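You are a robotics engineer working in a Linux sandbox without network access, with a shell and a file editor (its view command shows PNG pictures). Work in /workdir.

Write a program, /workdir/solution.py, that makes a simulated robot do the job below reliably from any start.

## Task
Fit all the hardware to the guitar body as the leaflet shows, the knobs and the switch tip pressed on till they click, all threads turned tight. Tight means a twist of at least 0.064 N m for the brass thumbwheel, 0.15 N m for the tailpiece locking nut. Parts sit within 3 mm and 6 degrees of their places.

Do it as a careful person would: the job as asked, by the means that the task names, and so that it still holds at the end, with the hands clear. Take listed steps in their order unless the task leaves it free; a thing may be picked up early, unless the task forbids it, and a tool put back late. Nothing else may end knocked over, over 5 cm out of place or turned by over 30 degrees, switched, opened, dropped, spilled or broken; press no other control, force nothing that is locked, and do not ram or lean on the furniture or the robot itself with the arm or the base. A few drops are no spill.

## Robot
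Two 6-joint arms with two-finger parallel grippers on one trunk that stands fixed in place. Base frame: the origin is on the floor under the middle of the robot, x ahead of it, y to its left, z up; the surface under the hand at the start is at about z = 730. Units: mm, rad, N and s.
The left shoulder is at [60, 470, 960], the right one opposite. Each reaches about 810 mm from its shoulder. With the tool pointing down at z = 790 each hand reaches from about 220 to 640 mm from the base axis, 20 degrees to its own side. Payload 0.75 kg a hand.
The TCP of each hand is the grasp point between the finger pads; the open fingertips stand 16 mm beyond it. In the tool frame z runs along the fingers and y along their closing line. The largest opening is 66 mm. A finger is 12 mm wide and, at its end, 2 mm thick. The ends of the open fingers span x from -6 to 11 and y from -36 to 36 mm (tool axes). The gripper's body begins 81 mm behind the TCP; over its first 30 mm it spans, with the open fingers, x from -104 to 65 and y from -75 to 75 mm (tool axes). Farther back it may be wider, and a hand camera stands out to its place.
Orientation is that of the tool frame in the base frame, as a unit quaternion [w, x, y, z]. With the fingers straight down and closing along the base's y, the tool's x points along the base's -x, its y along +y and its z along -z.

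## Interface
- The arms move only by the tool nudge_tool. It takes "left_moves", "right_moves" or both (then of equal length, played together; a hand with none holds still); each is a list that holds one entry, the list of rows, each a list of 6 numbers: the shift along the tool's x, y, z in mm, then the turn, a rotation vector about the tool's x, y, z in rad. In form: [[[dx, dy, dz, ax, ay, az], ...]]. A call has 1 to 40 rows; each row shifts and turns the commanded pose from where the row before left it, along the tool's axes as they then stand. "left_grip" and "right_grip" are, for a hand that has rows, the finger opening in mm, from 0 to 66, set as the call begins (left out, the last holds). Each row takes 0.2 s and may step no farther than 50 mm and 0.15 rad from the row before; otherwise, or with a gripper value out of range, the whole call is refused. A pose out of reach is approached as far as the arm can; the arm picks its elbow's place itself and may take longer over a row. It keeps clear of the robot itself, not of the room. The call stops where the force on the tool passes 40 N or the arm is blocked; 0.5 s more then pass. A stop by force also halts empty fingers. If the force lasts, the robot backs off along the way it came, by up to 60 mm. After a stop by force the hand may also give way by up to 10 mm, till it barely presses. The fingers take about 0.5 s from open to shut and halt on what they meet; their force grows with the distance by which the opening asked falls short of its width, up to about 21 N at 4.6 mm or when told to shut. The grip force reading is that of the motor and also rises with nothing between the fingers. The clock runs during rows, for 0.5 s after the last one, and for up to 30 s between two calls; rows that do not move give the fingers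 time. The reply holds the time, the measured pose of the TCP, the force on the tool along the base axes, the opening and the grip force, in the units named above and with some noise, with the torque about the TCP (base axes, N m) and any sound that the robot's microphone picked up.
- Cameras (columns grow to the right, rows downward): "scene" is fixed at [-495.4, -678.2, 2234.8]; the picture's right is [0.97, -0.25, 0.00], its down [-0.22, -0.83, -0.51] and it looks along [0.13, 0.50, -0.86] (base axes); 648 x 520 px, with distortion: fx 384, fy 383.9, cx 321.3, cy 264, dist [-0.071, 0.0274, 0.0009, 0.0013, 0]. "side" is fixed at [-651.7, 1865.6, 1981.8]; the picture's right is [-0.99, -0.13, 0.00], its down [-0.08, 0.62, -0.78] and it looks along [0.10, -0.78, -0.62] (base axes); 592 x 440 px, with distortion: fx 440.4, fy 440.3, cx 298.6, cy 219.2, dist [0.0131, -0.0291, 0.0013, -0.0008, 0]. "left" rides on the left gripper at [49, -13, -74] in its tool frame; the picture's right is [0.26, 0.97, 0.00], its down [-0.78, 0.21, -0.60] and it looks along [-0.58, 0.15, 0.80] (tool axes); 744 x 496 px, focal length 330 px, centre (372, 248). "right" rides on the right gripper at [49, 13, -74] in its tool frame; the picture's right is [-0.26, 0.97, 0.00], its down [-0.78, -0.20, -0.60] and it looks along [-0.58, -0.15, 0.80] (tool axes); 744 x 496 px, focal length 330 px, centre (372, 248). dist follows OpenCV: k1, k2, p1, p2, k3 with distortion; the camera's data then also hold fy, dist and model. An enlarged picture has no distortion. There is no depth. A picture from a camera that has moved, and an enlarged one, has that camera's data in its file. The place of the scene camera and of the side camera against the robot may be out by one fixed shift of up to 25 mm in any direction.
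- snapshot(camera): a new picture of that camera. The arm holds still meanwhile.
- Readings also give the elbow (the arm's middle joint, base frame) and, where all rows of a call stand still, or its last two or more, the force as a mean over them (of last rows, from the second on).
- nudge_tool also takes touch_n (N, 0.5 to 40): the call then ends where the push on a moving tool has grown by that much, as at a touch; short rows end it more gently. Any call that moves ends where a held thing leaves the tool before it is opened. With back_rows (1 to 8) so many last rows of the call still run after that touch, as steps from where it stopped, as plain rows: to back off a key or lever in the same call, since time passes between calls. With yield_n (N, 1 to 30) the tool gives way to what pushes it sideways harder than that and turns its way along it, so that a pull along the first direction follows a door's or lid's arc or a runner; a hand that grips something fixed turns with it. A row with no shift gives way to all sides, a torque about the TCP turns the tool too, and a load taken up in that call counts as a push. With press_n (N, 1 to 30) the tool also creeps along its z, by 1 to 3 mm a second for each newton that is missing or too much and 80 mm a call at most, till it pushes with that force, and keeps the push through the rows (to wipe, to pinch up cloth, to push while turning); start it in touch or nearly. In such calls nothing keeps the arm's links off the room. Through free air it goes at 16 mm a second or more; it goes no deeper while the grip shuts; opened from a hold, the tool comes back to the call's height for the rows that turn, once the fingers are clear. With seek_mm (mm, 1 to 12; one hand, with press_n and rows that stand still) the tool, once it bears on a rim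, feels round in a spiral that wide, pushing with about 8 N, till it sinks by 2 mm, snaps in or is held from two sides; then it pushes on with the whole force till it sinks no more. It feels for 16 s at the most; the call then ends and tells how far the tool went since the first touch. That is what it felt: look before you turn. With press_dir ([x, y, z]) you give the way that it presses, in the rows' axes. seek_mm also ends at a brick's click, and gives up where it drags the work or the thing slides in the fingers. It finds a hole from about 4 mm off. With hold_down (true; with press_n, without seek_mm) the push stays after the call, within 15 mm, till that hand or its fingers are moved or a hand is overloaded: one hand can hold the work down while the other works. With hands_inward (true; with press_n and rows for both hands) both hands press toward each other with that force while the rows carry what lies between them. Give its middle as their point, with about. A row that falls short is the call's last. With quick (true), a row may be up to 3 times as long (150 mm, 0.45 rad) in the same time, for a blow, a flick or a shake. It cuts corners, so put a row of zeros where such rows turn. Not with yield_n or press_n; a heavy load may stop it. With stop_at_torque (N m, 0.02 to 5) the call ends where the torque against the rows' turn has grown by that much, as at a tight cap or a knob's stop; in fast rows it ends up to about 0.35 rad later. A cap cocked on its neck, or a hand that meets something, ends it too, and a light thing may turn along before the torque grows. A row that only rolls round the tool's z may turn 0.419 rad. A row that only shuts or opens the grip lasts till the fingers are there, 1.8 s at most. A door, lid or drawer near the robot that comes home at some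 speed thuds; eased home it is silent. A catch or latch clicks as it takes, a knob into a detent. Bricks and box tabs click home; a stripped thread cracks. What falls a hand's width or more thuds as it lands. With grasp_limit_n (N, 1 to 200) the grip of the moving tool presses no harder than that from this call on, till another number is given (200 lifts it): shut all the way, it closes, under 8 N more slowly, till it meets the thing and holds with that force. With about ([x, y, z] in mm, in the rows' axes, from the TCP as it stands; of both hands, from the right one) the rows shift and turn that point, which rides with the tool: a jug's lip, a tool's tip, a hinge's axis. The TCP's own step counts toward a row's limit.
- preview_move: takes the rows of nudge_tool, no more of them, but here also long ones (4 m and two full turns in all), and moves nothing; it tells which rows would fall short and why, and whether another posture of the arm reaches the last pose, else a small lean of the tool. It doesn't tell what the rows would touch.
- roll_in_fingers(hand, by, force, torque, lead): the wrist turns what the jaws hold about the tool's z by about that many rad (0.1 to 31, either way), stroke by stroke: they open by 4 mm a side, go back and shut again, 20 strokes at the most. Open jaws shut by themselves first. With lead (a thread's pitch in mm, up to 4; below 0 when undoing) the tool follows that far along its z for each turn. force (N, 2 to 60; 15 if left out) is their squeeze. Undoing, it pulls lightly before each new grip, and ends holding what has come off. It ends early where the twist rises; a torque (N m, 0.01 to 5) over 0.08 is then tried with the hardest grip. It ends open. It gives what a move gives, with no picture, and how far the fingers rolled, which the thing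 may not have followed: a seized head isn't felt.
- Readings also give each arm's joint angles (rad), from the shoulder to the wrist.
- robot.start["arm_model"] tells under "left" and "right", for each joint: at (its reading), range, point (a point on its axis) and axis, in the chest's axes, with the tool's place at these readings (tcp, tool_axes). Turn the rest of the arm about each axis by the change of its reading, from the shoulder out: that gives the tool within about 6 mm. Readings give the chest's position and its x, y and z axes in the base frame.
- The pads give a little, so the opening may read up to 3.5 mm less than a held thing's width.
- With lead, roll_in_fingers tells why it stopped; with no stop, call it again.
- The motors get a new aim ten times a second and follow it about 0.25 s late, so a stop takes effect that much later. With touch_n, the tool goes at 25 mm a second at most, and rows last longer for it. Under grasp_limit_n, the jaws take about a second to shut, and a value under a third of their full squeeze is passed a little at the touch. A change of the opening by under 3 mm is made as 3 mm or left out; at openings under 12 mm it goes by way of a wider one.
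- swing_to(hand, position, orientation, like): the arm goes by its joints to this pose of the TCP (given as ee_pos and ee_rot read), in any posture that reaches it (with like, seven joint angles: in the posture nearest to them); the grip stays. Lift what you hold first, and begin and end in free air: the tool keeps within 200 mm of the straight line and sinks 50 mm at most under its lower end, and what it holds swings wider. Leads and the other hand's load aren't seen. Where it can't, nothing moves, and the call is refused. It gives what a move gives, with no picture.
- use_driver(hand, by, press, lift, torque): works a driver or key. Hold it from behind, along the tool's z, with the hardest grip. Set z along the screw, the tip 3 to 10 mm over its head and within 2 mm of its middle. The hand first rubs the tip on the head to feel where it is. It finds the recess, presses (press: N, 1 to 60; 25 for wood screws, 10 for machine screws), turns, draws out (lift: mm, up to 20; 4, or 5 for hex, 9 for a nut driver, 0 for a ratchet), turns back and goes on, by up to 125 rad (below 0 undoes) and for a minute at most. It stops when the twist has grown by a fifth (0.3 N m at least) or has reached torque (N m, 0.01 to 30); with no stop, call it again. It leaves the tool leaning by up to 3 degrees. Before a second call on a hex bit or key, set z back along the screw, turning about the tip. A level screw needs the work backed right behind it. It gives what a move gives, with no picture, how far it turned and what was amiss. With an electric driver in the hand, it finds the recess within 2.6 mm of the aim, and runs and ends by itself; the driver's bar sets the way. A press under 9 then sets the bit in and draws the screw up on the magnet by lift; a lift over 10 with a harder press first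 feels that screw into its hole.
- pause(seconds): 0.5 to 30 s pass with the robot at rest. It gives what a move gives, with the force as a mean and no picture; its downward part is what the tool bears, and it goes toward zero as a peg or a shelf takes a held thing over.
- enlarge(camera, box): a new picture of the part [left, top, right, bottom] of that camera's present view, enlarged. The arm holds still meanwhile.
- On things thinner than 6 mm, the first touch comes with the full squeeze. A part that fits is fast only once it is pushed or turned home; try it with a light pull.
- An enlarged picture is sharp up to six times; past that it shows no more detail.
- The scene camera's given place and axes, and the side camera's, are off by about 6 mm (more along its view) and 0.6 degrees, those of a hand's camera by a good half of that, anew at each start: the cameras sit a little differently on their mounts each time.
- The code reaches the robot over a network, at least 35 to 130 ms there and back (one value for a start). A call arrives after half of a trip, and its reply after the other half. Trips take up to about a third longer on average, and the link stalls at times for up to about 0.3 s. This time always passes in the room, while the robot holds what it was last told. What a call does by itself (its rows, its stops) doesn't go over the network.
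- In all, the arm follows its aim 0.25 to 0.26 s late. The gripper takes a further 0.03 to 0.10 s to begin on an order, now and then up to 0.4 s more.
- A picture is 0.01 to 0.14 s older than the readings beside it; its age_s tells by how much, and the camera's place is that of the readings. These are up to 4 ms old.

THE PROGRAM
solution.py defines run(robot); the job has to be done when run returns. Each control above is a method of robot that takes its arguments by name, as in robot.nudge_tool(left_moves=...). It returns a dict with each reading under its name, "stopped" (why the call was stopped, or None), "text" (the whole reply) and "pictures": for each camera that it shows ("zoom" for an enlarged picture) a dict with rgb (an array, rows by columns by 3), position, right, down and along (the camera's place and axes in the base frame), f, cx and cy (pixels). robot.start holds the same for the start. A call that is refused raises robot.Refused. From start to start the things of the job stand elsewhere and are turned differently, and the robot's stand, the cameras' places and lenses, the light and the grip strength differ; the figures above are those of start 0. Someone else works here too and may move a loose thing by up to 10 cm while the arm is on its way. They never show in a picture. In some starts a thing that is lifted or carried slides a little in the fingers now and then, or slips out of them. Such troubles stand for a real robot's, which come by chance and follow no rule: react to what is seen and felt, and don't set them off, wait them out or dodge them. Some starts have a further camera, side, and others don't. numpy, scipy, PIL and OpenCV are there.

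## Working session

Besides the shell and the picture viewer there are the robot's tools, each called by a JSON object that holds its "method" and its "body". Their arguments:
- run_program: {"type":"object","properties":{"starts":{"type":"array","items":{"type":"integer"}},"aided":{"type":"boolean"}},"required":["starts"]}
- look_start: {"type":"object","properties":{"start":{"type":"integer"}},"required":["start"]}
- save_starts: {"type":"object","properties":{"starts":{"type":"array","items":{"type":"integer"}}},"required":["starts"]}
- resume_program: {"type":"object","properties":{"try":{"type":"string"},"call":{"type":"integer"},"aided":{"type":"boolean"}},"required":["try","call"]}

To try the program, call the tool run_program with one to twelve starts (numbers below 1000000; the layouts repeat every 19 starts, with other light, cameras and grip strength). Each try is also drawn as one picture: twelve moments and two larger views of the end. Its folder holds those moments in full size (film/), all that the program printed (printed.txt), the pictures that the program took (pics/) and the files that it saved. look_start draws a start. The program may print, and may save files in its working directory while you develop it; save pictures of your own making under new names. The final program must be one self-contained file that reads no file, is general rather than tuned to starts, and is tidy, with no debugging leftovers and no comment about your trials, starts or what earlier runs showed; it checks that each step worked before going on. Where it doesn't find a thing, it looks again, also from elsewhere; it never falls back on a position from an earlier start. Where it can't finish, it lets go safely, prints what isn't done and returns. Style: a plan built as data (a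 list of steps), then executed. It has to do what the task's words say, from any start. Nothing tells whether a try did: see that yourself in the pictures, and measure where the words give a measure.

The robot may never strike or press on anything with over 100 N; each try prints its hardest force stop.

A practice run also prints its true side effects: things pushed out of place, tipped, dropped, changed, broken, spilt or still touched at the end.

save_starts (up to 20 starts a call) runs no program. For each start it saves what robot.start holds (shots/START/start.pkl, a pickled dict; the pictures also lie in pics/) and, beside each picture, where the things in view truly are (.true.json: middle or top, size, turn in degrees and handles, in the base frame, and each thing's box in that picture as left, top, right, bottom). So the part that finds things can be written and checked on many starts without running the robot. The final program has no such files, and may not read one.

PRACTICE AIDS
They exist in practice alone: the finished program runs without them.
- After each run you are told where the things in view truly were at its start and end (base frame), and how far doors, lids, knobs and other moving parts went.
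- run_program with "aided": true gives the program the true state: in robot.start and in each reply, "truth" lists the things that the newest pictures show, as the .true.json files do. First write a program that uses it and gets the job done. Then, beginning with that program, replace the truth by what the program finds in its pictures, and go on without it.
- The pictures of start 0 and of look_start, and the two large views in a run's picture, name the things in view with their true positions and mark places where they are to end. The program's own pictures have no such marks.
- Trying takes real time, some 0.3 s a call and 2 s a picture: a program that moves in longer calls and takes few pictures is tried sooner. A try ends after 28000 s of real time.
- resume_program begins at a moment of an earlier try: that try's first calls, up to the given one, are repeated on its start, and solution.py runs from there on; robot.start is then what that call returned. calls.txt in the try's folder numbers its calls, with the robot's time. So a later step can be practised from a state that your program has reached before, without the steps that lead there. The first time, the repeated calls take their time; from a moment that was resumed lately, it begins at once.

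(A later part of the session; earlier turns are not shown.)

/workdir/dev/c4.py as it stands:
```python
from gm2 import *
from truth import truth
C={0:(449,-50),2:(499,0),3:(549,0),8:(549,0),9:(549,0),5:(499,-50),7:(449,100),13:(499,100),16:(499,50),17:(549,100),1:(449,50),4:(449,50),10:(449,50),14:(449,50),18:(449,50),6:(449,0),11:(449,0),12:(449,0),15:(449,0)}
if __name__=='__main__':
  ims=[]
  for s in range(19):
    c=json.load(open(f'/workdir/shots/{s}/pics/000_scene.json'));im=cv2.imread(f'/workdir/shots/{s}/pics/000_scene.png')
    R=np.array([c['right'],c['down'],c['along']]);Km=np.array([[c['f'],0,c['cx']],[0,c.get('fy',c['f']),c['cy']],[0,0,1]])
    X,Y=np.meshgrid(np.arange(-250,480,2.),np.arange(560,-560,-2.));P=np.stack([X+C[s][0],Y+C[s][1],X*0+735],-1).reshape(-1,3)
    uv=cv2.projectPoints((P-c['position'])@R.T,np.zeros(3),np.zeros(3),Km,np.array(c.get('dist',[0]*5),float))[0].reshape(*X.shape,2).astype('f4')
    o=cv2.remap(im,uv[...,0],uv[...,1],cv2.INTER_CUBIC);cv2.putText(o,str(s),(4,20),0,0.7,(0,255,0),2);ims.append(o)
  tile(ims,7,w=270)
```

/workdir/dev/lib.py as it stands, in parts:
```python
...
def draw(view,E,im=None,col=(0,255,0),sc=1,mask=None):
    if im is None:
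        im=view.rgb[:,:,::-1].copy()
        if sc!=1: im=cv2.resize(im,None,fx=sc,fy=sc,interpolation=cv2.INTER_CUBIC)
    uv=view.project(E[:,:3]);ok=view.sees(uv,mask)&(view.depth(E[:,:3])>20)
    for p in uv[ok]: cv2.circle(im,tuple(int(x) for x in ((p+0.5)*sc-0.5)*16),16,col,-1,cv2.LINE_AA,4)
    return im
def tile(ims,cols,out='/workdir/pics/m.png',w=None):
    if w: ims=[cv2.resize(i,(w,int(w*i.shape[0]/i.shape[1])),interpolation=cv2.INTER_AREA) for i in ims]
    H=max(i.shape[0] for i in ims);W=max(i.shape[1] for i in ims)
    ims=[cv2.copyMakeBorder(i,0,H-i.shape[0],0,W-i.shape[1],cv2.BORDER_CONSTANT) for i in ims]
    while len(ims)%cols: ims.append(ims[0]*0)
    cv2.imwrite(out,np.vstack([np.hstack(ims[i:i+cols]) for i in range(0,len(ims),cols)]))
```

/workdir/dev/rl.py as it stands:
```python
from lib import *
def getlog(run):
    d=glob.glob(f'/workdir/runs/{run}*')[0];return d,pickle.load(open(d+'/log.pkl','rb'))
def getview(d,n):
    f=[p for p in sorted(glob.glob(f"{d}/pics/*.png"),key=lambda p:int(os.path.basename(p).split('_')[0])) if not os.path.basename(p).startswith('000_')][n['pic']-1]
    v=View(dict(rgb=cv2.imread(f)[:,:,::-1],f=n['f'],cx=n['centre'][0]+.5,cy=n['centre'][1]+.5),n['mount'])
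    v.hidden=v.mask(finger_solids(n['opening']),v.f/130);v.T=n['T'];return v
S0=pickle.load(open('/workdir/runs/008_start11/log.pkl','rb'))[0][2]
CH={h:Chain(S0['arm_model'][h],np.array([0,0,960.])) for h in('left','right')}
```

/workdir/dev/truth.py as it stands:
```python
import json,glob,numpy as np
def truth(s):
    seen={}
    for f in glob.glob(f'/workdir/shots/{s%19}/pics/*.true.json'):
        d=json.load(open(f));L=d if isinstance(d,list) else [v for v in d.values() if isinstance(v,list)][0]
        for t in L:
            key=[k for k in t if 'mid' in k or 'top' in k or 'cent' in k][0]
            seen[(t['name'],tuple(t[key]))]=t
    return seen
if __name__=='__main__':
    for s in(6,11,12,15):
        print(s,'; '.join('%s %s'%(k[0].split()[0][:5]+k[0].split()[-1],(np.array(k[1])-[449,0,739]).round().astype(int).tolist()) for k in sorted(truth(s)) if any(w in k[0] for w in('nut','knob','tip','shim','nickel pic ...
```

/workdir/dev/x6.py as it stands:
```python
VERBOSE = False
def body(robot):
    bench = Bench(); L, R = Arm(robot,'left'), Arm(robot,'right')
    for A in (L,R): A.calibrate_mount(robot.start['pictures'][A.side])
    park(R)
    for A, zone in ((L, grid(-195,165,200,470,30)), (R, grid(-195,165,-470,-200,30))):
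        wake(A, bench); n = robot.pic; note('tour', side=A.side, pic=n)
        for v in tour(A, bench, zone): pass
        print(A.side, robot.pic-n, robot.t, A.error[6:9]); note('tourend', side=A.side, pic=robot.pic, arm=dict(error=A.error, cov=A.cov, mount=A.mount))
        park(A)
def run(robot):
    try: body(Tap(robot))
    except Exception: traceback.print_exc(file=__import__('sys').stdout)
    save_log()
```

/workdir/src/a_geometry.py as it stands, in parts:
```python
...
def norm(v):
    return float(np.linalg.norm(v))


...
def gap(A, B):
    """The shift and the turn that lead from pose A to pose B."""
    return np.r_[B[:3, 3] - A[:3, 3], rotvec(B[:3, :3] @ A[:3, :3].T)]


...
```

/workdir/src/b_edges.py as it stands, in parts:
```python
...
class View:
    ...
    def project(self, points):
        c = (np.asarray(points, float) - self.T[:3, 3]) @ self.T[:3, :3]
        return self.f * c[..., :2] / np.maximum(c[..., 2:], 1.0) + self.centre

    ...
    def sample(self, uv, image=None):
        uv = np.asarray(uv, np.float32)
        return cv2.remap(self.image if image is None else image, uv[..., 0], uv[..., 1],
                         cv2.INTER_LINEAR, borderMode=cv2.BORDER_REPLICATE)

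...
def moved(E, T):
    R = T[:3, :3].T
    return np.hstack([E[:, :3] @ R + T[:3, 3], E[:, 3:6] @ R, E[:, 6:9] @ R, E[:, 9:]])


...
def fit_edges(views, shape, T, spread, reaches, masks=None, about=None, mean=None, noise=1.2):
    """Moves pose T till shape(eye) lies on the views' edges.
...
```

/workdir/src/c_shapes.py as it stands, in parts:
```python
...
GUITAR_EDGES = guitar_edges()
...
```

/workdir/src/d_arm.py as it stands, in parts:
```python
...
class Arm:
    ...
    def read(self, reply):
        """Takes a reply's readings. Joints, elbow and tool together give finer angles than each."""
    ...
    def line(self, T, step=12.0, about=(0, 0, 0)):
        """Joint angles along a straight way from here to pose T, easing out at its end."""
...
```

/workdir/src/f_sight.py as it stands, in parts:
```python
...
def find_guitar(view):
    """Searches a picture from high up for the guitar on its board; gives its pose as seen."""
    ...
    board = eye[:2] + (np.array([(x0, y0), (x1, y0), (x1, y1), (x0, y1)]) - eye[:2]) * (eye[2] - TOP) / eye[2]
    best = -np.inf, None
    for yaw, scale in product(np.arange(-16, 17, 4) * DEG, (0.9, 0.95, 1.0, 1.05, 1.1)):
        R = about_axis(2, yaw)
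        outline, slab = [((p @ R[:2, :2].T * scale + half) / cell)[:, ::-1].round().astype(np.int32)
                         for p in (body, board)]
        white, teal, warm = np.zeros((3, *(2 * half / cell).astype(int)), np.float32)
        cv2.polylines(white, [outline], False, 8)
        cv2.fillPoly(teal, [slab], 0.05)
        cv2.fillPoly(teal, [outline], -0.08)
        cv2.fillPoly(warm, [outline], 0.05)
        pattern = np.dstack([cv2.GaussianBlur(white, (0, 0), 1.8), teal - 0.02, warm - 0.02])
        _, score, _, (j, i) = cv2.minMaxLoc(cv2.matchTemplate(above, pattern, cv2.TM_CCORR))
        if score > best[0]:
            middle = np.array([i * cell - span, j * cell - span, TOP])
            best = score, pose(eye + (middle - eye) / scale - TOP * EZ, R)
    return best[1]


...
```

{"method": "run_program", "body": {"starts": [30,31,32,33,34,35,36,37], "aided": true}}

```text
start 30: the program ran to its end; ended at 102 s after 49 calls; force stops 0; side effects: none; picture: runs/023_start30/film.png
truly, at the start (base frame, mm): maple pickup shim middle [371.0, -271.0, 743.0], turned -177.0 degrees; nickel pickup middle [440.0, -258.0, 749.0], turned -90.0 degrees; pickup surround middle [550.0, -258.0, 750.0], turned -90.0 degrees; maple pickup shim middle [328.0, -366.0, 743.0], turned 129.0 degrees; nickel pickup middle [454.0, -358.0, 749.0], turned -76.0 degrees; pickup surround middle [550.0, -334.0, 750.0], turned -90.0 degrees; six-saddle bridge middle [532.0, 290.0, 752.0], turned 0.0 degrees; tailpiece bar middle [578.0, 290.0, 754.0], turned 0.0 degrees; brass thumbwheel middle [482.0, 340.0, 749.0], turned 90.0 degrees; tailpiece locking nut middle [439.0, 349.0, 745.0], turned -61.0 degrees; brass thumbwheel middle [482.0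, 288.0, 749.0], turned 90.0 degrees; tailpiece locking nut middle [430.0, 276.0, 745.0], turned 90.0 degrees; white volume knob middle [350.0, 232.0, 746.0], turned -168.0 degrees; white volume knob middle [315.0, 342.0, 746.0], turned 180.0 degrees; black tone knob middle [269.0, 97.0, 742.0], turned -173.0 degrees; black tone knob middle [406.0, 235.0, 746.0], turned -92.0 degrees
truly, at the end (base frame, mm): maple pickup shim middle [371.0, -271.0, 743.0], turned -177.0 degrees; nickel pickup middle [440.0, -258.0, 749.0], turned -90.0 degrees; pickup surround middle [550.0, -258.0, 750.0], turned -90.0 degrees; maple pickup shim middle [328.0, -366.0, 743.0], turned 129.0 degrees; nickel pickup middle [454.0, -358.0, 749.0], turned -76.0 degrees; pickup surround middle [550.0, -334.0, 750.0], turned -90.0 degrees; six-saddle bridge middle [532.0, 290.0, 752.0], turned 0.0 degrees; tailpiece bar middle [578.0, 290.0, 754.0], turned 0.0 degrees; brass thumbwheel middle [482.0, 340.0, 749.0], turned 90.0 degrees; tailpiece locking nut middle [439.0, 349.0, 745.0], turned -61.0 degrees; brass thumbwheel middle [482.0, 288.0, 749.0], turned 90.0 degrees; tailpiece locking nut middle [430.0, 276.0, 745.0], turned 90.0 degrees; white volume knob middle [350.0, 232.0, 746.0], turned -168.0 degrees; white volume knob middle [315.0, 342.0, 746.0], turned 180.0 degrees; black tone knob middle [406.0, 235.0, 746.0], turned -92.0 degrees; switch tip middle [358.0, 385.0, 735.0], turned -54.0 degrees
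left 5 44.8 [-455.65    3.21 -738.25]
  look r p11 c24 sup 0.25 n226 [0. 0. 0.] [0. 0. 0.] sd [0.64 1.39 1.02]
  look r p12 c26 sup 0.23 n233 [0. 0. 0.] [0. 0. 0.] sd [0.56 0.8  0.55]
  look r p13 c28 sup 0.23 n188 [0. 0. 0.] [0. 0. 0.] sd [0.84 1.24 0.99]
  look r p21 c44 sup 0.58 n26 [-0.06 -0.09 -0.19] [0.01 0.04 0.04] sd [2.26 1.69 1.76]
right 5 100.1 [-452.15    0.3  -739.61]

start 31: the program ran to its end; ended at 91 s after 42 calls; force stops 0; side effects: none; picture: runs/023_start31/film.png
truly, at the start (base frame, mm): maple pickup shim middle [327.0, -267.0, 743.0], turned -127.0 degrees; nickel pickup middle [440.0, -258.0, 749.0], turned -90.0 degrees; pickup surround middle [550.0, -258.0, 750.0], turned -90.0 degrees; maple pickup shim middle [296.0, -384.0, 740.0], turned -69.0 degrees; nickel pickup middle [435.0, -373.0, 748.0], turned -112.0 degrees; pickup surround middle [550.0, -334.0, 750.0], turned -90.0 degrees; six-saddle bridge middle [532.0, 290.0, 752.0], turned 0.0 degrees; tailpiece bar middle [578.0, 290.0, 754.0], turned 0.0 degrees; brass thumbwheel middle [482.0, 340.0, 749.0], turned 90.0 degrees; tailpiece locking nut middle [434.0, 352.0, 745.0], turned 27.0 degrees; brass thumbwheel middle [482.0, 288.0, 749.0], turned 90.0 degrees; tailpiece locking nut middle [432.0, 306.0, 745.0], turned 87.0 degrees; white volume knob middle [402.0, 256.0, 746.0], turned -58.0 degrees; white volume knob middle [269.0, 247.0, 742.0], turned 17.0 degrees; black tone knob middle [282.0, 320.0, 746.0], turned -136.0 degrees; black tone knob middle [334.0, 239.0, 746.0], turned 34.0 degrees
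truly, at the end (base frame, mm): maple pickup shim middle [327.0, -267.0, 743.0], turned -127.0 degrees; nickel pickup middle [440.0, -258.0, 749.0], turned -90.0 degrees; pickup surround middle [550.0, -258.0, 750.0], turned -90.0 degrees; maple pickup shim middle [296.0, -384.0, 740.0], turned -69.0 degrees; nickel pickup middle [435.0, -373.0, 748.0], turned -112.0 degrees; pickup surround middle [550.0, -334.0, 750.0], turned -90.0 degrees; six-saddle bridge middle [532.0, 290.0, 752.0], turned 0.0 degrees; tailpiece bar middle [578.0, 290.0, 754.0], turned 0.0 degrees; brass thumbwheel middle [482.0, 340.0, 749.0], turned 90.0 degrees; tailpiece locking nut middle [434.0, 352.0, 745.0], turned 27.0 degrees; brass thumbwheel middle [482.0, 288.0, 749.0], turned 90.0 degrees; tailpiece locking nut middle [432.0, 306.0, 745.0], turned 87.0 degrees; white volume knob middle [402.0, 256.0, 746.0], turned -58.0 degrees; white volume knob middle [269.0, 247.0, 742.0], turned 17.0 degrees; black tone knob middle [282.0, 320.0, 746.0], turned -136.0 degrees; black tone knob middle [334.0, 239.0, 746.0], turned 34.0 degrees
left 4 42.6 [-450.28   -1.54 -738.47]
right 5 88.4 [-448.87    2.92 -742.72]

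start 32: the program ran to its end; ended at 90 s after 45 calls; force stops 0; side effects: none; picture: runs/023_start32/film.png
truly, at the start (base frame, mm): maple pickup shim middle [389.0, -158.0, 743.0], turned -90.0 degrees; nickel pickup middle [490.0, -158.0, 749.0], turned -90.0 degrees; pickup surround middle [600.0, -158.0, 750.0], turned -90.0 degrees; maple pickup shim middle [341.0, -241.0, 743.0], turned 149.0 degrees; nickel pickup middle [487.0, -277.0, 747.0], turned 83.0 degrees; pickup surround middle [600.0, -234.0, 750.0], turned -90.0 degrees; six-saddle bridge middle [582.0, 390.0, 752.0], turned 0.0 degrees; tailpiece bar middle [628.0, 390.0, 754.0], turned 0.0 degrees; brass thumbwheel middle [532.0, 440.0, 749.0], turned 90.0 degrees; tailpiece locking nut middle [480.0, 428.0, 745.0], turned 90.0 degrees; brass thumbwheel middle [532.0, 388.0, 749.0], turned 90.0 degrees; tailpiece locking nut middle [480.0, 464.0, 745.0], turned -137.0 degrees; white volume knob middle [376.0, 357.0, 746.0], turned -47.0 degrees; white volume knob middle [311.0, 394.0, 737.0], turned 24.0 degrees; black tone knob middle [312.0, 289.0, 737.0], turned 37.0 degrees; black tone knob middle [371.0, 435.0, 746.0], turned -112.0 degrees
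truly, at the end (base frame, mm): maple pickup shim middle [389.0, -158.0, 743.0], turned -90.0 degrees; nickel pickup middle [490.0, -158.0, 749.0], turned -90.0 degrees; pickup surround middle [600.0, -158.0, 750.0], turned -90.0 degrees; maple pickup shim middle [341.0, -241.0, 743.0], turned 149.0 degrees; nickel pickup middle [487.0, -277.0, 747.0], turned 83.0 degrees; pickup surround middle [600.0, -234.0, 750.0], turned -90.0 degrees; six-saddle bridge middle [582.0, 390.0, 752.0], turned 0.0 degrees; tailpiece bar middle [628.0, 390.0, 754.0], turned 0.0 degrees; brass thumbwheel middle [532.0, 440.0, 749.0], turned 90.0 degrees; tailpiece locking nut middle [480.0, 428.0, 745.0], turned 90.0 degrees; brass thumbwheel middle [532.0, 388.0, 749.0], turned 90.0 degrees; tailpiece locking nut middle [480.0, 464.0, 745.0], turned -137.0 degrees; white volume knob middle [376.0, 357.0, 746.0], turned -47.0 degrees; white volume knob middle [311.0, 394.0, 737.0], turned 24.0 degrees; black tone knob middle [312.0, 289.0, 737.0], turned 37.0 degrees; black tone knob middle [371.0, 435.0, 746.0], turned -112.0 degrees
truly, parts that move: mailer left front ear turns from 90 (shut) to 0 (open) degrees: -0 at the start, -0 to -0 on the way, -0 at the end; mailer front wall turns from 90 (shut) to 0 (open) degrees: 0 at the start, 0 to 0 on the way, 0 at the end; mailer left inner wall turns from 90 (shut) to 0 (open) degrees: -0 at the start, -0 to -0 on the way, -0 at the end
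left 5 39.2 [-504.36  -99.56 -738.32]
right 6 88.3 [-499.07 -100.99 -740.49]

start 33: the program ran to its end; ended at 47 s after 30 calls; force stops 0; side effects: none; picture: runs/023_start33/film.png
truly, at the start (base frame, mm): maple pickup shim middle [339.0, -208.0, 743.0], turned -90.0 degrees; nickel pickup middle [440.0, -208.0, 749.0], turned -90.0 degrees; pickup surround middle [550.0, -208.0, 750.0], turned -90.0 degrees; maple pickup shim middle [313.0, -314.0, 743.0], turned 31.0 degrees; nickel pickup middle [440.0, -284.0, 749.0], turned -90.0 degrees; pickup surround middle [550.0, -284.0, 750.0], turned -90.0 degrees; six-saddle bridge middle [532.0, 340.0, 752.0], turned 0.0 degrees; tailpiece bar middle [578.0, 340.0, 754.0], turned 0.0 degrees; brass thumbwheel middle [482.0, 390.0, 749.0], turned 90.0 degrees; tailpiece locking nut middle [417.0, 348.0, 745.0], turned -101.0 degrees; brass thumbwheel middle [482.0, 338.0, 749.0], turned 90.0 degrees; tailpiece locking nut middle [455.0, 437.0, 739.0], turned 6.0 degrees; white volume knob middle [361.0, 282.0, 746.0], turned -167.0 degrees; white volume knob middle [388.0, 407.0, 746.0], turned 69.0 degrees; black tone knob middle [305.0, 320.0, 746.0], turned 74.0 degrees; black tone knob middle [413.0, 305.0, 746.0], turned 54.0 degrees
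truly, at the end (base frame, mm): maple pickup shim middle [339.0, -208.0, 743.0], turned -90.0 degrees; nickel pickup middle [440.0, -208.0, 749.0], turned -90.0 degrees; pickup surround middle [550.0, -208.0, 750.0], turned -90.0 degrees; maple pickup shim middle [313.0, -314.0, 743.0], turned 31.0 degrees; nickel pickup middle [440.0, -284.0, 749.0], turned -90.0 degrees; pickup surround middle [550.0, -284.0, 750.0], turned -90.0 degrees; six-saddle bridge middle [532.0, 340.0, 752.0], turned 0.0 degrees; tailpiece bar middle [578.0, 340.0, 754.0], turned 0.0 degrees; brass thumbwheel middle [482.0, 390.0, 749.0], turned 90.0 degrees; tailpiece locking nut middle [417.0, 348.0, 745.0], turned -101.0 degrees; brass thumbwheel middle [482.0, 338.0, 749.0], turned 90.0 degrees; tailpiece locking nut middle [455.0, 437.0, 739.0], turned 6.0 degrees; white volume knob middle [361.0, 282.0, 746.0], turned -167.0 degrees; white volume knob middle [388.0, 407.0, 746.0], turned 69.0 degrees; black tone knob middle [305.0, 320.0, 746.0], turned 74.0 degrees; black tone knob middle [413.0, 305.0, 746.0], turned 54.0 degrees
left 5 36.9 [-448.67  -49.23 -739.36]
  look r p11 c24 sup 0.22 n187 [0. 0. 0.] [0. 0. 0.] sd [0.95 1.3  1.61]
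  look r p12 c26 sup 0.23 n239 [0. 0. 0.] [0. 0. 0.] sd [0.55 1.07 0.86]
  look r p13 c28 sup 0.18 n166 [0. 0. 0.] [0. 0. 0.] sd [1.12 1.26 0.95]
  look r p14 c30 sup 0.23 n220 [0. 0. 0.] [0. 0. 0.] sd [0.69 0.83 0.7 ]
Traceback (most recent call last):
  File "solution.py", line 1095, in run
    try: body(Tap(robot))
         ~~~~^^^^^^^^^^^^
  File "solution.py", line 1090, in body
    wake(A, bench); n = robot.pic; note('tour', side=A.side, pic=n)
    ~~~~^^^^^^^^^^
  File "solution.py", line 1015, in wake
    raise Trouble(f"the {arm.side} hand's camera doesn't find the guitar")
<run_path>.Trouble: the right hand's camera doesn't find the guitar

start 34: the program ran to its end; ended at 90 s after 43 calls; force stops 0; side effects: none; picture: runs/023_start34/film.png
truly, at the start (base frame, mm): maple pickup shim middle [353.0, -241.0, 743.0], turned 75.0 degrees; nickel pickup middle [440.0, -258.0, 749.0], turned -90.0 degrees; pickup surround middle [550.0, -258.0, 750.0], turned -90.0 degrees; maple pickup shim middle [347.0, -378.0, 742.0], turned -158.0 degrees; nickel pickup middle [440.0, -334.0, 749.0], turned -90.0 degrees; pickup surround middle [550.0, -334.0, 750.0], turned -90.0 degrees; six-saddle bridge middle [532.0, 290.0, 752.0], turned 0.0 degrees; tailpiece bar middle [578.0, 290.0, 754.0], turned 0.0 degrees; brass thumbwheel middle [482.0, 340.0, 749.0], turned 90.0 degrees; tailpiece locking nut middle [430.0, 328.0, 745.0], turned 90.0 degrees; brass thumbwheel middle [482.0, 288.0, 749.0], turned 90.0 degrees; tailpiece locking nut middle [430.0, 276.0, 745.0], turned 90.0 degrees; white volume knob middle [344.0, 315.0, 746.0], turned 155.0 degrees; white volume knob middle [393.0, 390.0, 737.0], turned 74.0 degrees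; black tone knob middle [400.0, 230.0, 746.0], turned 33.0 degrees; black tone knob middle [338.0, 390.0, 737.0], turned 170.0 degrees
truly, at the end (base frame, mm): maple pickup shim middle [353.0, -241.0, 743.0], turned 75.0 degrees; nickel pickup middle [440.0, -258.0, 749.0], turned -90.0 degrees; pickup surround middle [550.0, -258.0, 750.0], turned -90.0 degrees; maple pickup shim middle [347.0, -378.0, 742.0], turned -158.0 degrees; nickel pickup middle [440.0, -334.0, 749.0], turned -90.0 degrees; pickup surround middle [550.0, -334.0, 750.0], turned -90.0 degrees; six-saddle bridge middle [532.0, 290.0, 752.0], turned 0.0 degrees; tailpiece bar middle [578.0, 290.0, 754.0], turned 0.0 degrees; brass thumbwheel middle [482.0, 340.0, 749.0], turned 90.0 degrees; tailpiece locking nut middle [430.0, 276.0, 745.0], turned 90.0 degrees; white volume knob middle [344.0, 315.0, 746.0], turned 155.0 degrees; white volume knob middle [393.0, 390.0, 737.0], turned 74.0 degrees; black tone knob middle [400.0, 230.0, 746.0], turned 33.0 degrees; black tone knob middle [338.0, 390.0, 737.0], turned 170.0 degrees; switch tip middle [349.0, 263.0, 744.0], turned 84.0 degrees; yellow power plug middle [543.0, -549.0, 736.0], turned 92.0 degrees
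left 4 42.5 [-449.28    0.26 -740.67]
right 5 88.5 [-448.36    2.14 -738.67]

start 35: the program ran to its end; ended at 79 s after 38 calls; force stops 0; side effects: none; picture: runs/023_start35/film.png
truly, at the start (base frame, mm): maple pickup shim middle [353.0, -198.0, 743.0], turned -172.0 degrees; nickel pickup middle [490.0, -208.0, 749.0], turned -90.0 degrees; pickup surround middle [600.0, -208.0, 750.0], turned -90.0 degrees; maple pickup shim middle [362.0, -285.0, 743.0], turned -107.0 degrees; nickel pickup middle [490.0, -284.0, 749.0], turned -90.0 degrees; pickup surround middle [600.0, -284.0, 750.0], turned -90.0 degrees; six-saddle bridge middle [582.0, 340.0, 752.0], turned 0.0 degrees; tailpiece bar middle [628.0, 340.0, 754.0], turned 0.0 degrees; brass thumbwheel middle [532.0, 390.0, 749.0], turned 90.0 degrees; tailpiece locking nut middle [480.0, 378.0, 745.0], turned 90.0 degrees; brass thumbwheel middle [532.0, 338.0, 749.0], turned 90.0 degrees; tailpiece locking nut middle [499.0, 324.0, 745.0], turned 96.0 degrees; white volume knob middle [436.0, 435.0, 737.0], turned 20.0 degrees; white volume knob middle [322.0, 303.0, 742.0], turned -167.0 degrees; black tone knob middle [335.0, 389.0, 746.0], turned -11.0 degrees; black tone knob middle [429.0, 310.0, 746.0], turned -51.0 degrees
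truly, at the end (base frame, mm): maple pickup shim middle [353.0, -198.0, 743.0], turned -172.0 degrees; nickel pickup middle [490.0, -208.0, 749.0], turned -90.0 degrees; pickup surround middle [600.0, -208.0, 750.0], turned -90.0 degrees; maple pickup shim middle [362.0, -285.0, 743.0], turned -107.0 degrees; nickel pickup middle [490.0, -284.0, 749.0], turned -90.0 degrees; pickup surround middle [600.0, -284.0, 750.0], turned -90.0 degrees; six-saddle bridge middle [582.0, 340.0, 752.0], turned 0.0 degrees; tailpiece bar middle [628.0, 340.0, 754.0], turned 0.0 degrees; brass thumbwheel middle [532.0, 390.0, 749.0], turned 90.0 degrees; tailpiece locking nut middle [480.0, 378.0, 745.0], turned 90.0 degrees; tailpiece locking nut middle [499.0, 324.0, 745.0], turned 96.0 degrees; white volume knob middle [436.0, 435.0, 737.0], turned 20.0 degrees; white volume knob middle [322.0, 303.0, 742.0], turned -167.0 degrees; black tone knob middle [335.0, 389.0, 746.0], turned -11.0 degrees; black tone knob middle [429.0, 310.0, 746.0], turned -51.0 degrees; switch tip middle [537.0, 439.0, 735.0], turned -106.0 degrees
left 3 40.2 [-501.46  -49.48 -738.55]
right 4 77.9 [-491.1   -52.04 -739.65]

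start 36: the program ran to its end; ended at 91 s after 42 calls; force stops 0; side effects: none; picture: runs/023_start36/film.png
truly, at the start (base frame, mm): maple pickup shim middle [439.0, -158.0, 743.0], turned -90.0 degrees; nickel pickup middle [540.0, -158.0, 749.0], turned -90.0 degrees; pickup surround middle [650.0, -158.0, 750.0], turned -90.0 degrees; maple pickup shim middle [392.0, -285.0, 740.0], turned -52.0 degrees; nickel pickup middle [562.0, -304.0, 740.0], turned 66.0 degrees; pickup surround middle [650.0, -234.0, 750.0], turned -90.0 degrees; six-saddle bridge middle [632.0, 390.0, 752.0], turned 0.0 degrees; tailpiece bar middle [678.0, 390.0, 754.0], turned 0.0 degrees; brass thumbwheel middle [582.0, 440.0, 749.0], turned 90.0 degrees; tailpiece locking nut middle [530.0, 428.0, 745.0], turned 90.0 degrees; brass thumbwheel middle [582.0, 388.0, 749.0], turned 90.0 degrees; tailpiece locking nut middle [546.0, 367.0, 745.0], turned 175.0 degrees; white volume knob middle [476.0, 365.0, 746.0], turned -14.0 degrees; white volume knob middle [365.0, 330.0, 737.0], turned -77.0 degrees; black tone knob middle [423.0, 351.0, 746.0], turned 156.0 degrees; black tone knob middle [370.0, 422.0, 742.0], turned 176.0 degrees
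truly, at the end (base frame, mm): maple pickup shim middle [439.0, -158.0, 743.0], turned -90.0 degrees; nickel pickup middle [540.0, -158.0, 749.0], turned -90.0 degrees; pickup surround middle [650.0, -158.0, 750.0], turned -90.0 degrees; maple pickup shim middle [392.0, -285.0, 740.0], turned -52.0 degrees; nickel pickup middle [562.0, -304.0, 740.0], turned 66.0 degrees; pickup surround middle [650.0, -234.0, 750.0], turned -90.0 degrees; six-saddle bridge middle [632.0, 390.0, 752.0], turned 0.0 degrees; tailpiece bar middle [678.0, 390.0, 754.0], turned 0.0 degrees; brass thumbwheel middle [582.0, 440.0, 749.0], turned 90.0 degrees; tailpiece locking nut middle [530.0, 428.0, 745.0], turned 90.0 degrees; brass thumbwheel middle [582.0, 388.0, 749.0], turned 90.0 degrees; tailpiece locking nut middle [546.0, 367.0, 745.0], turned 175.0 degrees; white volume knob middle [476.0, 365.0, 746.0], turned -14.0 degrees; white volume knob middle [365.0, 330.0, 737.0], turned -77.0 degrees; black tone knob middle [423.0, 351.0, 746.0], turned 156.0 degrees; black tone knob middle [370.0, 422.0, 742.0], turned 176.0 degrees
left 4 43.2 [-549.31  -98.56 -738.58]
right 5 88.0 [-552.35 -101.27 -738.31]

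start 37: the program ran to its end; ended at 88 s after 41 calls; force stops 0; side effects: none; picture: runs/023_start37/film.png
truly, at the start (base frame, mm): maple pickup shim middle [294.0, -214.0, 743.0], turned -114.0 degrees; nickel pickup middle [440.0, -208.0, 749.0], turned -90.0 degrees; pickup surround middle [550.0, -208.0, 750.0], turned -90.0 degrees; maple pickup shim middle [301.0, -336.0, 740.0], turned 157.0 degrees; nickel pickup middle [441.0, -341.0, 745.0], turned 100.0 degrees; pickup surround middle [550.0, -284.0, 750.0], turned -90.0 degrees; six-saddle bridge middle [532.0, 340.0, 752.0], turned 0.0 degrees; tailpiece bar middle [578.0, 340.0, 754.0], turned 0.0 degrees; brass thumbwheel middle [482.0, 390.0, 749.0], turned 90.0 degrees; tailpiece locking nut middle [430.0, 378.0, 745.0], turned 90.0 degrees; brass thumbwheel middle [482.0, 338.0, 749.0], turned 90.0 degrees; tailpiece locking nut middle [471.0, 439.0, 739.0], turned -176.0 degrees; white volume knob middle [271.0, 437.0, 737.0], turned -75.0 degrees; white volume knob middle [264.0, 220.0, 737.0], turned -79.0 degrees; black tone knob middle [262.0, 355.0, 737.0], turned 167.0 degrees; black tone knob middle [402.0, 438.0, 737.0], turned -69.0 degrees
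truly, at the end (base frame, mm): maple pickup shim middle [294.0, -214.0, 743.0], turned -114.0 degrees; nickel pickup middle [440.0, -208.0, 749.0], turned -90.0 degrees; pickup surround middle [550.0, -208.0, 750.0], turned -90.0 degrees; maple pickup shim middle [301.0, -336.0, 740.0], turned 157.0 degrees; nickel pickup middle [441.0, -341.0, 745.0], turned 100.0 degrees; pickup surround middle [550.0, -284.0, 750.0], turned -90.0 degrees; six-saddle bridge middle [532.0, 340.0, 752.0], turned 0.0 degrees; tailpiece bar middle [578.0, 340.0, 754.0], turned 0.0 degrees; brass thumbwheel middle [482.0, 390.0, 749.0], turned 90.0 degrees; tailpiece locking nut middle [430.0, 378.0, 745.0], turned 90.0 degrees; brass thumbwheel middle [482.0, 338.0, 749.0], turned 90.0 degrees; white volume knob middle [271.0, 437.0, 737.0], turned -75.0 degrees; white volume knob middle [264.0, 220.0, 737.0], turned -79.0 degrees; black tone knob middle [262.0, 355.0, 737.0], turned 167.0 degrees; black tone knob middle [402.0, 438.0, 737.0], turned -69.0 degrees; switch tip middle [353.0, 403.0, 744.0], turned -154.0 degrees
left 5 39.7 [-459.93  -46.58 -739.82]
right 4 85.0 [-453.93  -55.97 -728.17]
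```

```bash
cd /workdir
cat > /tmp/t.py <<'E'
from rl import *
import sys
ims=[]
for run,pics in (('022_start26',(10,11)),('023_start33',(11,12)),('023_start30',(11,)),('022_start28',(1,))):
    d,L=getlog(run)
    V={n[1]['pic']:n[1] for n in L if n[0]=='view'}
    for p in pics:
        v=getview(d,V[p]); G=find_guitar(v); print(G[:3,3],G[1,0]); ims.append(draw(v,moved(GUITAR_EDGES[::3],G),mask=v.hidden))
tile(ims,3,w=500)
E
cd dev; PYTHONPATH=$PYTHONPATH:. python3 /tmp/t.py
```

```text
[200.  64.   0.] -0.20791169081775934
[134.49  77.24  30.37] 0.0
[131.82  40.79  31.53] -0.20791169081775934
[138.47  33.86  29.89] -0.20791169081775934
[153.43 -13.78  31.86] -0.20791169081775934
[127.64  17.93  32.34] 0.27563735581699916
```

View /workdir/pics/m.png

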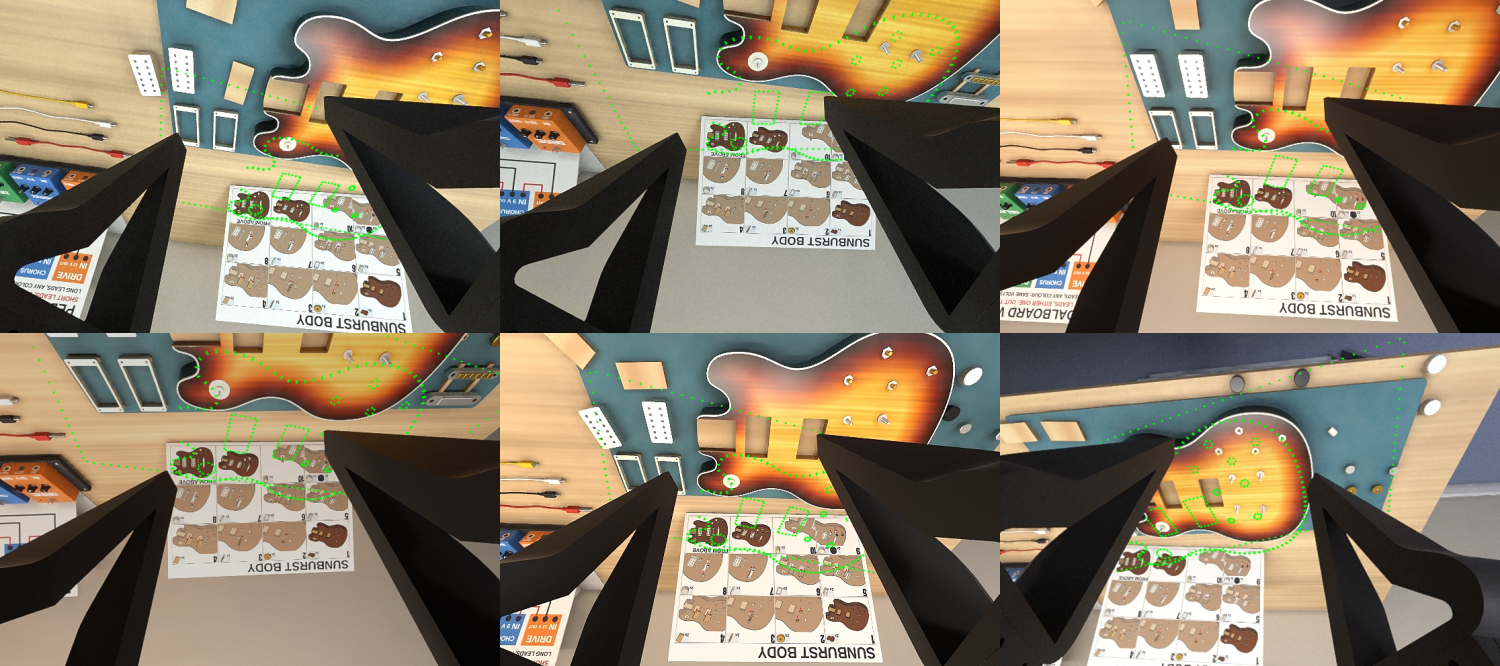

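```bash
cd /workdir; python3 - <<'E'
s=open('src/f_sight.py').read()
s=s.replace("""        pattern = np.dstack([cv2.GaussianBlur(white, (0, 0), 1.8), teal - 0.02, warm - 0.02])
""","""        ridge = cv2.GaussianBlur(white, (0, 0), 1.8) - cv2.GaussianBlur(white, (0, 0), 5)
        pattern = np.dstack([ridge, teal - 0.04, warm - 0.02])
""").replace("cv2.fillPoly(teal, [slab], 0.05)","cv2.fillPoly(teal, [slab], 0.08)").replace("cv2.fillPoly(teal, [outline], -0.08)","cv2.fillPoly(teal, [outline], -0.04)")
open('src/f_sight.py','w').write(s)
E
cat > /tmp/t.py <<'E'
from rl import *
from c4 import C
import sys,time
bad=0;n=0
for d in sorted(glob.glob('/workdir/runs/02[123]_*')):
    run=os.path.basename(d); d,L=getlog(run); s=int(run.split('start')[1])
    V={n[1]['pic']:n[1] for n in L if n[0]=='view'}
    out=[]
    for k in [n[1] for n in L if n[0]=='look']:
        if abs(V[k['pic']]['T'][2,3]-400)>25 or (k['located'] and norm(k['step'][:3])<4): continue
        v=getview(d,V[k['pic']]); t=time.time(); G=find_guitar(v); t=time.time()-t
        prior=np.diag(np.r_[100,100,20,.06,.06,.08]**2)
        f=fit_edges([v],lambda e:GUITAR_EDGES,G,np.linalg.inv(prior),(25,25,16,10,6,4,3,2),None,None,np.eye(4))
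        out.append('%s%d %.2f (%.0f)'%(k['side'][0],k['pic'],f.support,norm(gap(G,f.T)[:2])))
    print(s,out,'%.1f'%t)
E
cd dev; PYTHONPATH=$PYTHONPATH:. python3 /tmp/t.py
```

```text
3 ['l1 0.91 (13)', 'r10 0.83 (3)'] 0.6
5 ['l1 0.94 (2)', 'r10 0.84 (1)'] 0.5
19 ['l1 0.95 (2)', 'r11 0.96 (2)'] 0.5
20 ['l1 0.96 (2)', 'r11 0.98 (1)'] 0.6
21 ['l1 0.94 (7)', 'r11 0.95 (5)'] 0.5
23 ['l1 0.95 (2)', 'r11 0.98 (6)'] 0.5
25 ['l1 0.93 (2)', 'r11 0.94 (5)'] 0.5
26 ['l1 0.95 (5)', 'r10 0.99 (3)', 'r11 0.96 (11)', 'r12 0.22 (10)', 'r13 0.95 (7)'] 0.5
27 ['l1 0.84 (6)', 'r10 0.89 (11)'] 0.5
28 ['l1 0.88 (5)', 'l2 0.90 (3)', 'r12 0.89 (13)'] 0.5
29 ['l1 0.96 (1)', 'r10 0.93 (13)'] 0.5
30 ['l1 0.94 (2)', 'r11 0.95 (1)', 'r13 0.97 (1)'] 0.5
31 ['r10 0.96 (2)'] 0.5
32 ['l1 0.90 (1)', 'r11 0.91 (3)'] 0.5
33 ['l1 0.95 (2)', 'r11 0.98 (0)', 'r13 0.99 (16)'] 0.5
34 [] 0.5
35 ['l1 0.95 (2)', 'r9 0.97 (4)'] 0.4
36 ['l1 0.87 (7)', 'r10 0.92 (4)'] 0.4
37 ['l1 0.95 (3)', 'r11 0.96 (2)'] 0.4
```

```bash
cd /workdir; cat > /tmp/t.py <<'E'
from rl import *
from c4 import C
import pickle
T={}
for d in sorted(glob.glob('/workdir/runs/02[123]_*')):
    run=os.path.basename(d); d,L=getlog(run); s=int(run.split('start')[1])%19
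    seen={}
    for n in L:
        if n[0]=='call':
            for t in n[4].get('truth',[]):
                if any(w in t['name'] for w in('nut','knob','tip','shim','nickel pickup','surround','bridge','tailpiece','thumb')) and 'centre' in t and 'pedal' not in t['name']:
                    c=np.array(t['centre'])-(*C[s],739)
                    if c[1]>-480: seen[(t['name'],tuple((c[:2]/6).round()))]=dict(name=t['name'],c=c,yaw=t['yaw'],tilt=t.get('tilt'),size=t['size'])
    from truth import truth
    for k,t in truth(s).items():
        if any(w in t['name'] for w in('nut','knob','tip','shim','nickel pickup','surround','bridge','tailpiece','thumb')) and 'centre' in t:
            c=np.array(t['centre'])-(*C[s],739)
            if c[1]>-480: seen[(t['name'],tuple((c[:2]/6).round()))]=dict(name=t['name'],c=c,yaw=t['yaw'],tilt=t.get('tilt'),size=t['size'])
    T[s]=list(seen.values())
    print(s,len(T[s]),[(t['name'][-3:],t['c'].astype(int).tolist(),t['yaw'],t['tilt']) for t in T[s] if 'tip' in t['name'] or ('nut' in t['name'] and t['tilt']>5)])
pickle.dump(T,open('/workdir/dev/TRUTH.pkl','wb'))
d,L=getlog('021_start5');V={n[1]['pic']:n[1] for n in L if n[0]=='view'};K={n[1]['pic']:n[1] for n in L if n[0]=='look'}
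ims=[]
for p,(cx,cy) in((7,(100,290)),(8,(100,290)),(9,(100,290)),(18,(101,-296))):
    v=getview(d,V[p]);v.T=K[p]['T']
    x,y=np.meshgrid(np.arange(cx-100,cx+70,.4),np.arange(cy+80,cy-80,-.4))
    im=v.sample(v.project(np.dstack([x,y,x*0+7])),v.rgb)[:,:,::-1].copy()
    for g in range(-100,70,10):
        cv2.line(im,(int((g+100)/.4),0),(int((g+100)/.4),8),(0,255,0)); 
    for g in range(-80,80,10): cv2.line(im,(0,int((80-g)/.4)),(8,int((80-g)/.4)),(0,255,0))
    ims.append(im); print(v.T[:3,3])
tile(ims,4)
E
cd dev; PYTHONPATH=$PYTHONPATH:. python3 /tmp/t.py
```

```text
3 17 [('tip', [61, 397, -4], 149.0, 90)]
5 17 [('nut', [-15, 385, 0], -1.0, 90), ('tip', [-43, 389, -4], 176.0, 90)]
0 17 [('tip', [-44, 366, 5], -90.0, 90)]
1 17 [('tip', [-142, 360, 5], -57.0, 90)]
2 16 []
4 17 [('tip', [-166, 322, 5], 121.0, 90)]
6 18 [('tip', [-186, 157, -2], -152.0, 180)]
7 17 [('nut', [-9, 386, 0], 2.0, 90), ('tip', [-123, 328, 5], -23.0, 90)]
8 17 [('tip', [-26, 242, 5], -153.0, 90)]
9 17 [('tip', [-98, 233, 5], 45.0, 90)]
10 17 [('nut', [-23, 379, 1], 158.0, 37), ('tip', [-53, 273, 5], -112.0, 90)]
11 16 []
12 16 []
13 17 [('tip', [-71, 301, 5], -115.0, 90)]
14 17 [('nut', [6, 387, 0], 6.0, 90), ('tip', [-91, 283, 5], -149.0, 90)]
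15 17 [('tip', [-100, 263, 5], 84.0, 90)]
16 17 [('tip', [38, 389, -4], -106.0, 90)]
17 16 []
18 17 [('nut', [22, 389, 0], -176.0, 90), ('tip', [-96, 353, 5], -154.0, 90)]
[-104.56  379.57  219.73]
[105.76 378.35 221.98]
[103.85 260.2  230.5 ]
[ 165.62 -379.53  221.36]
```

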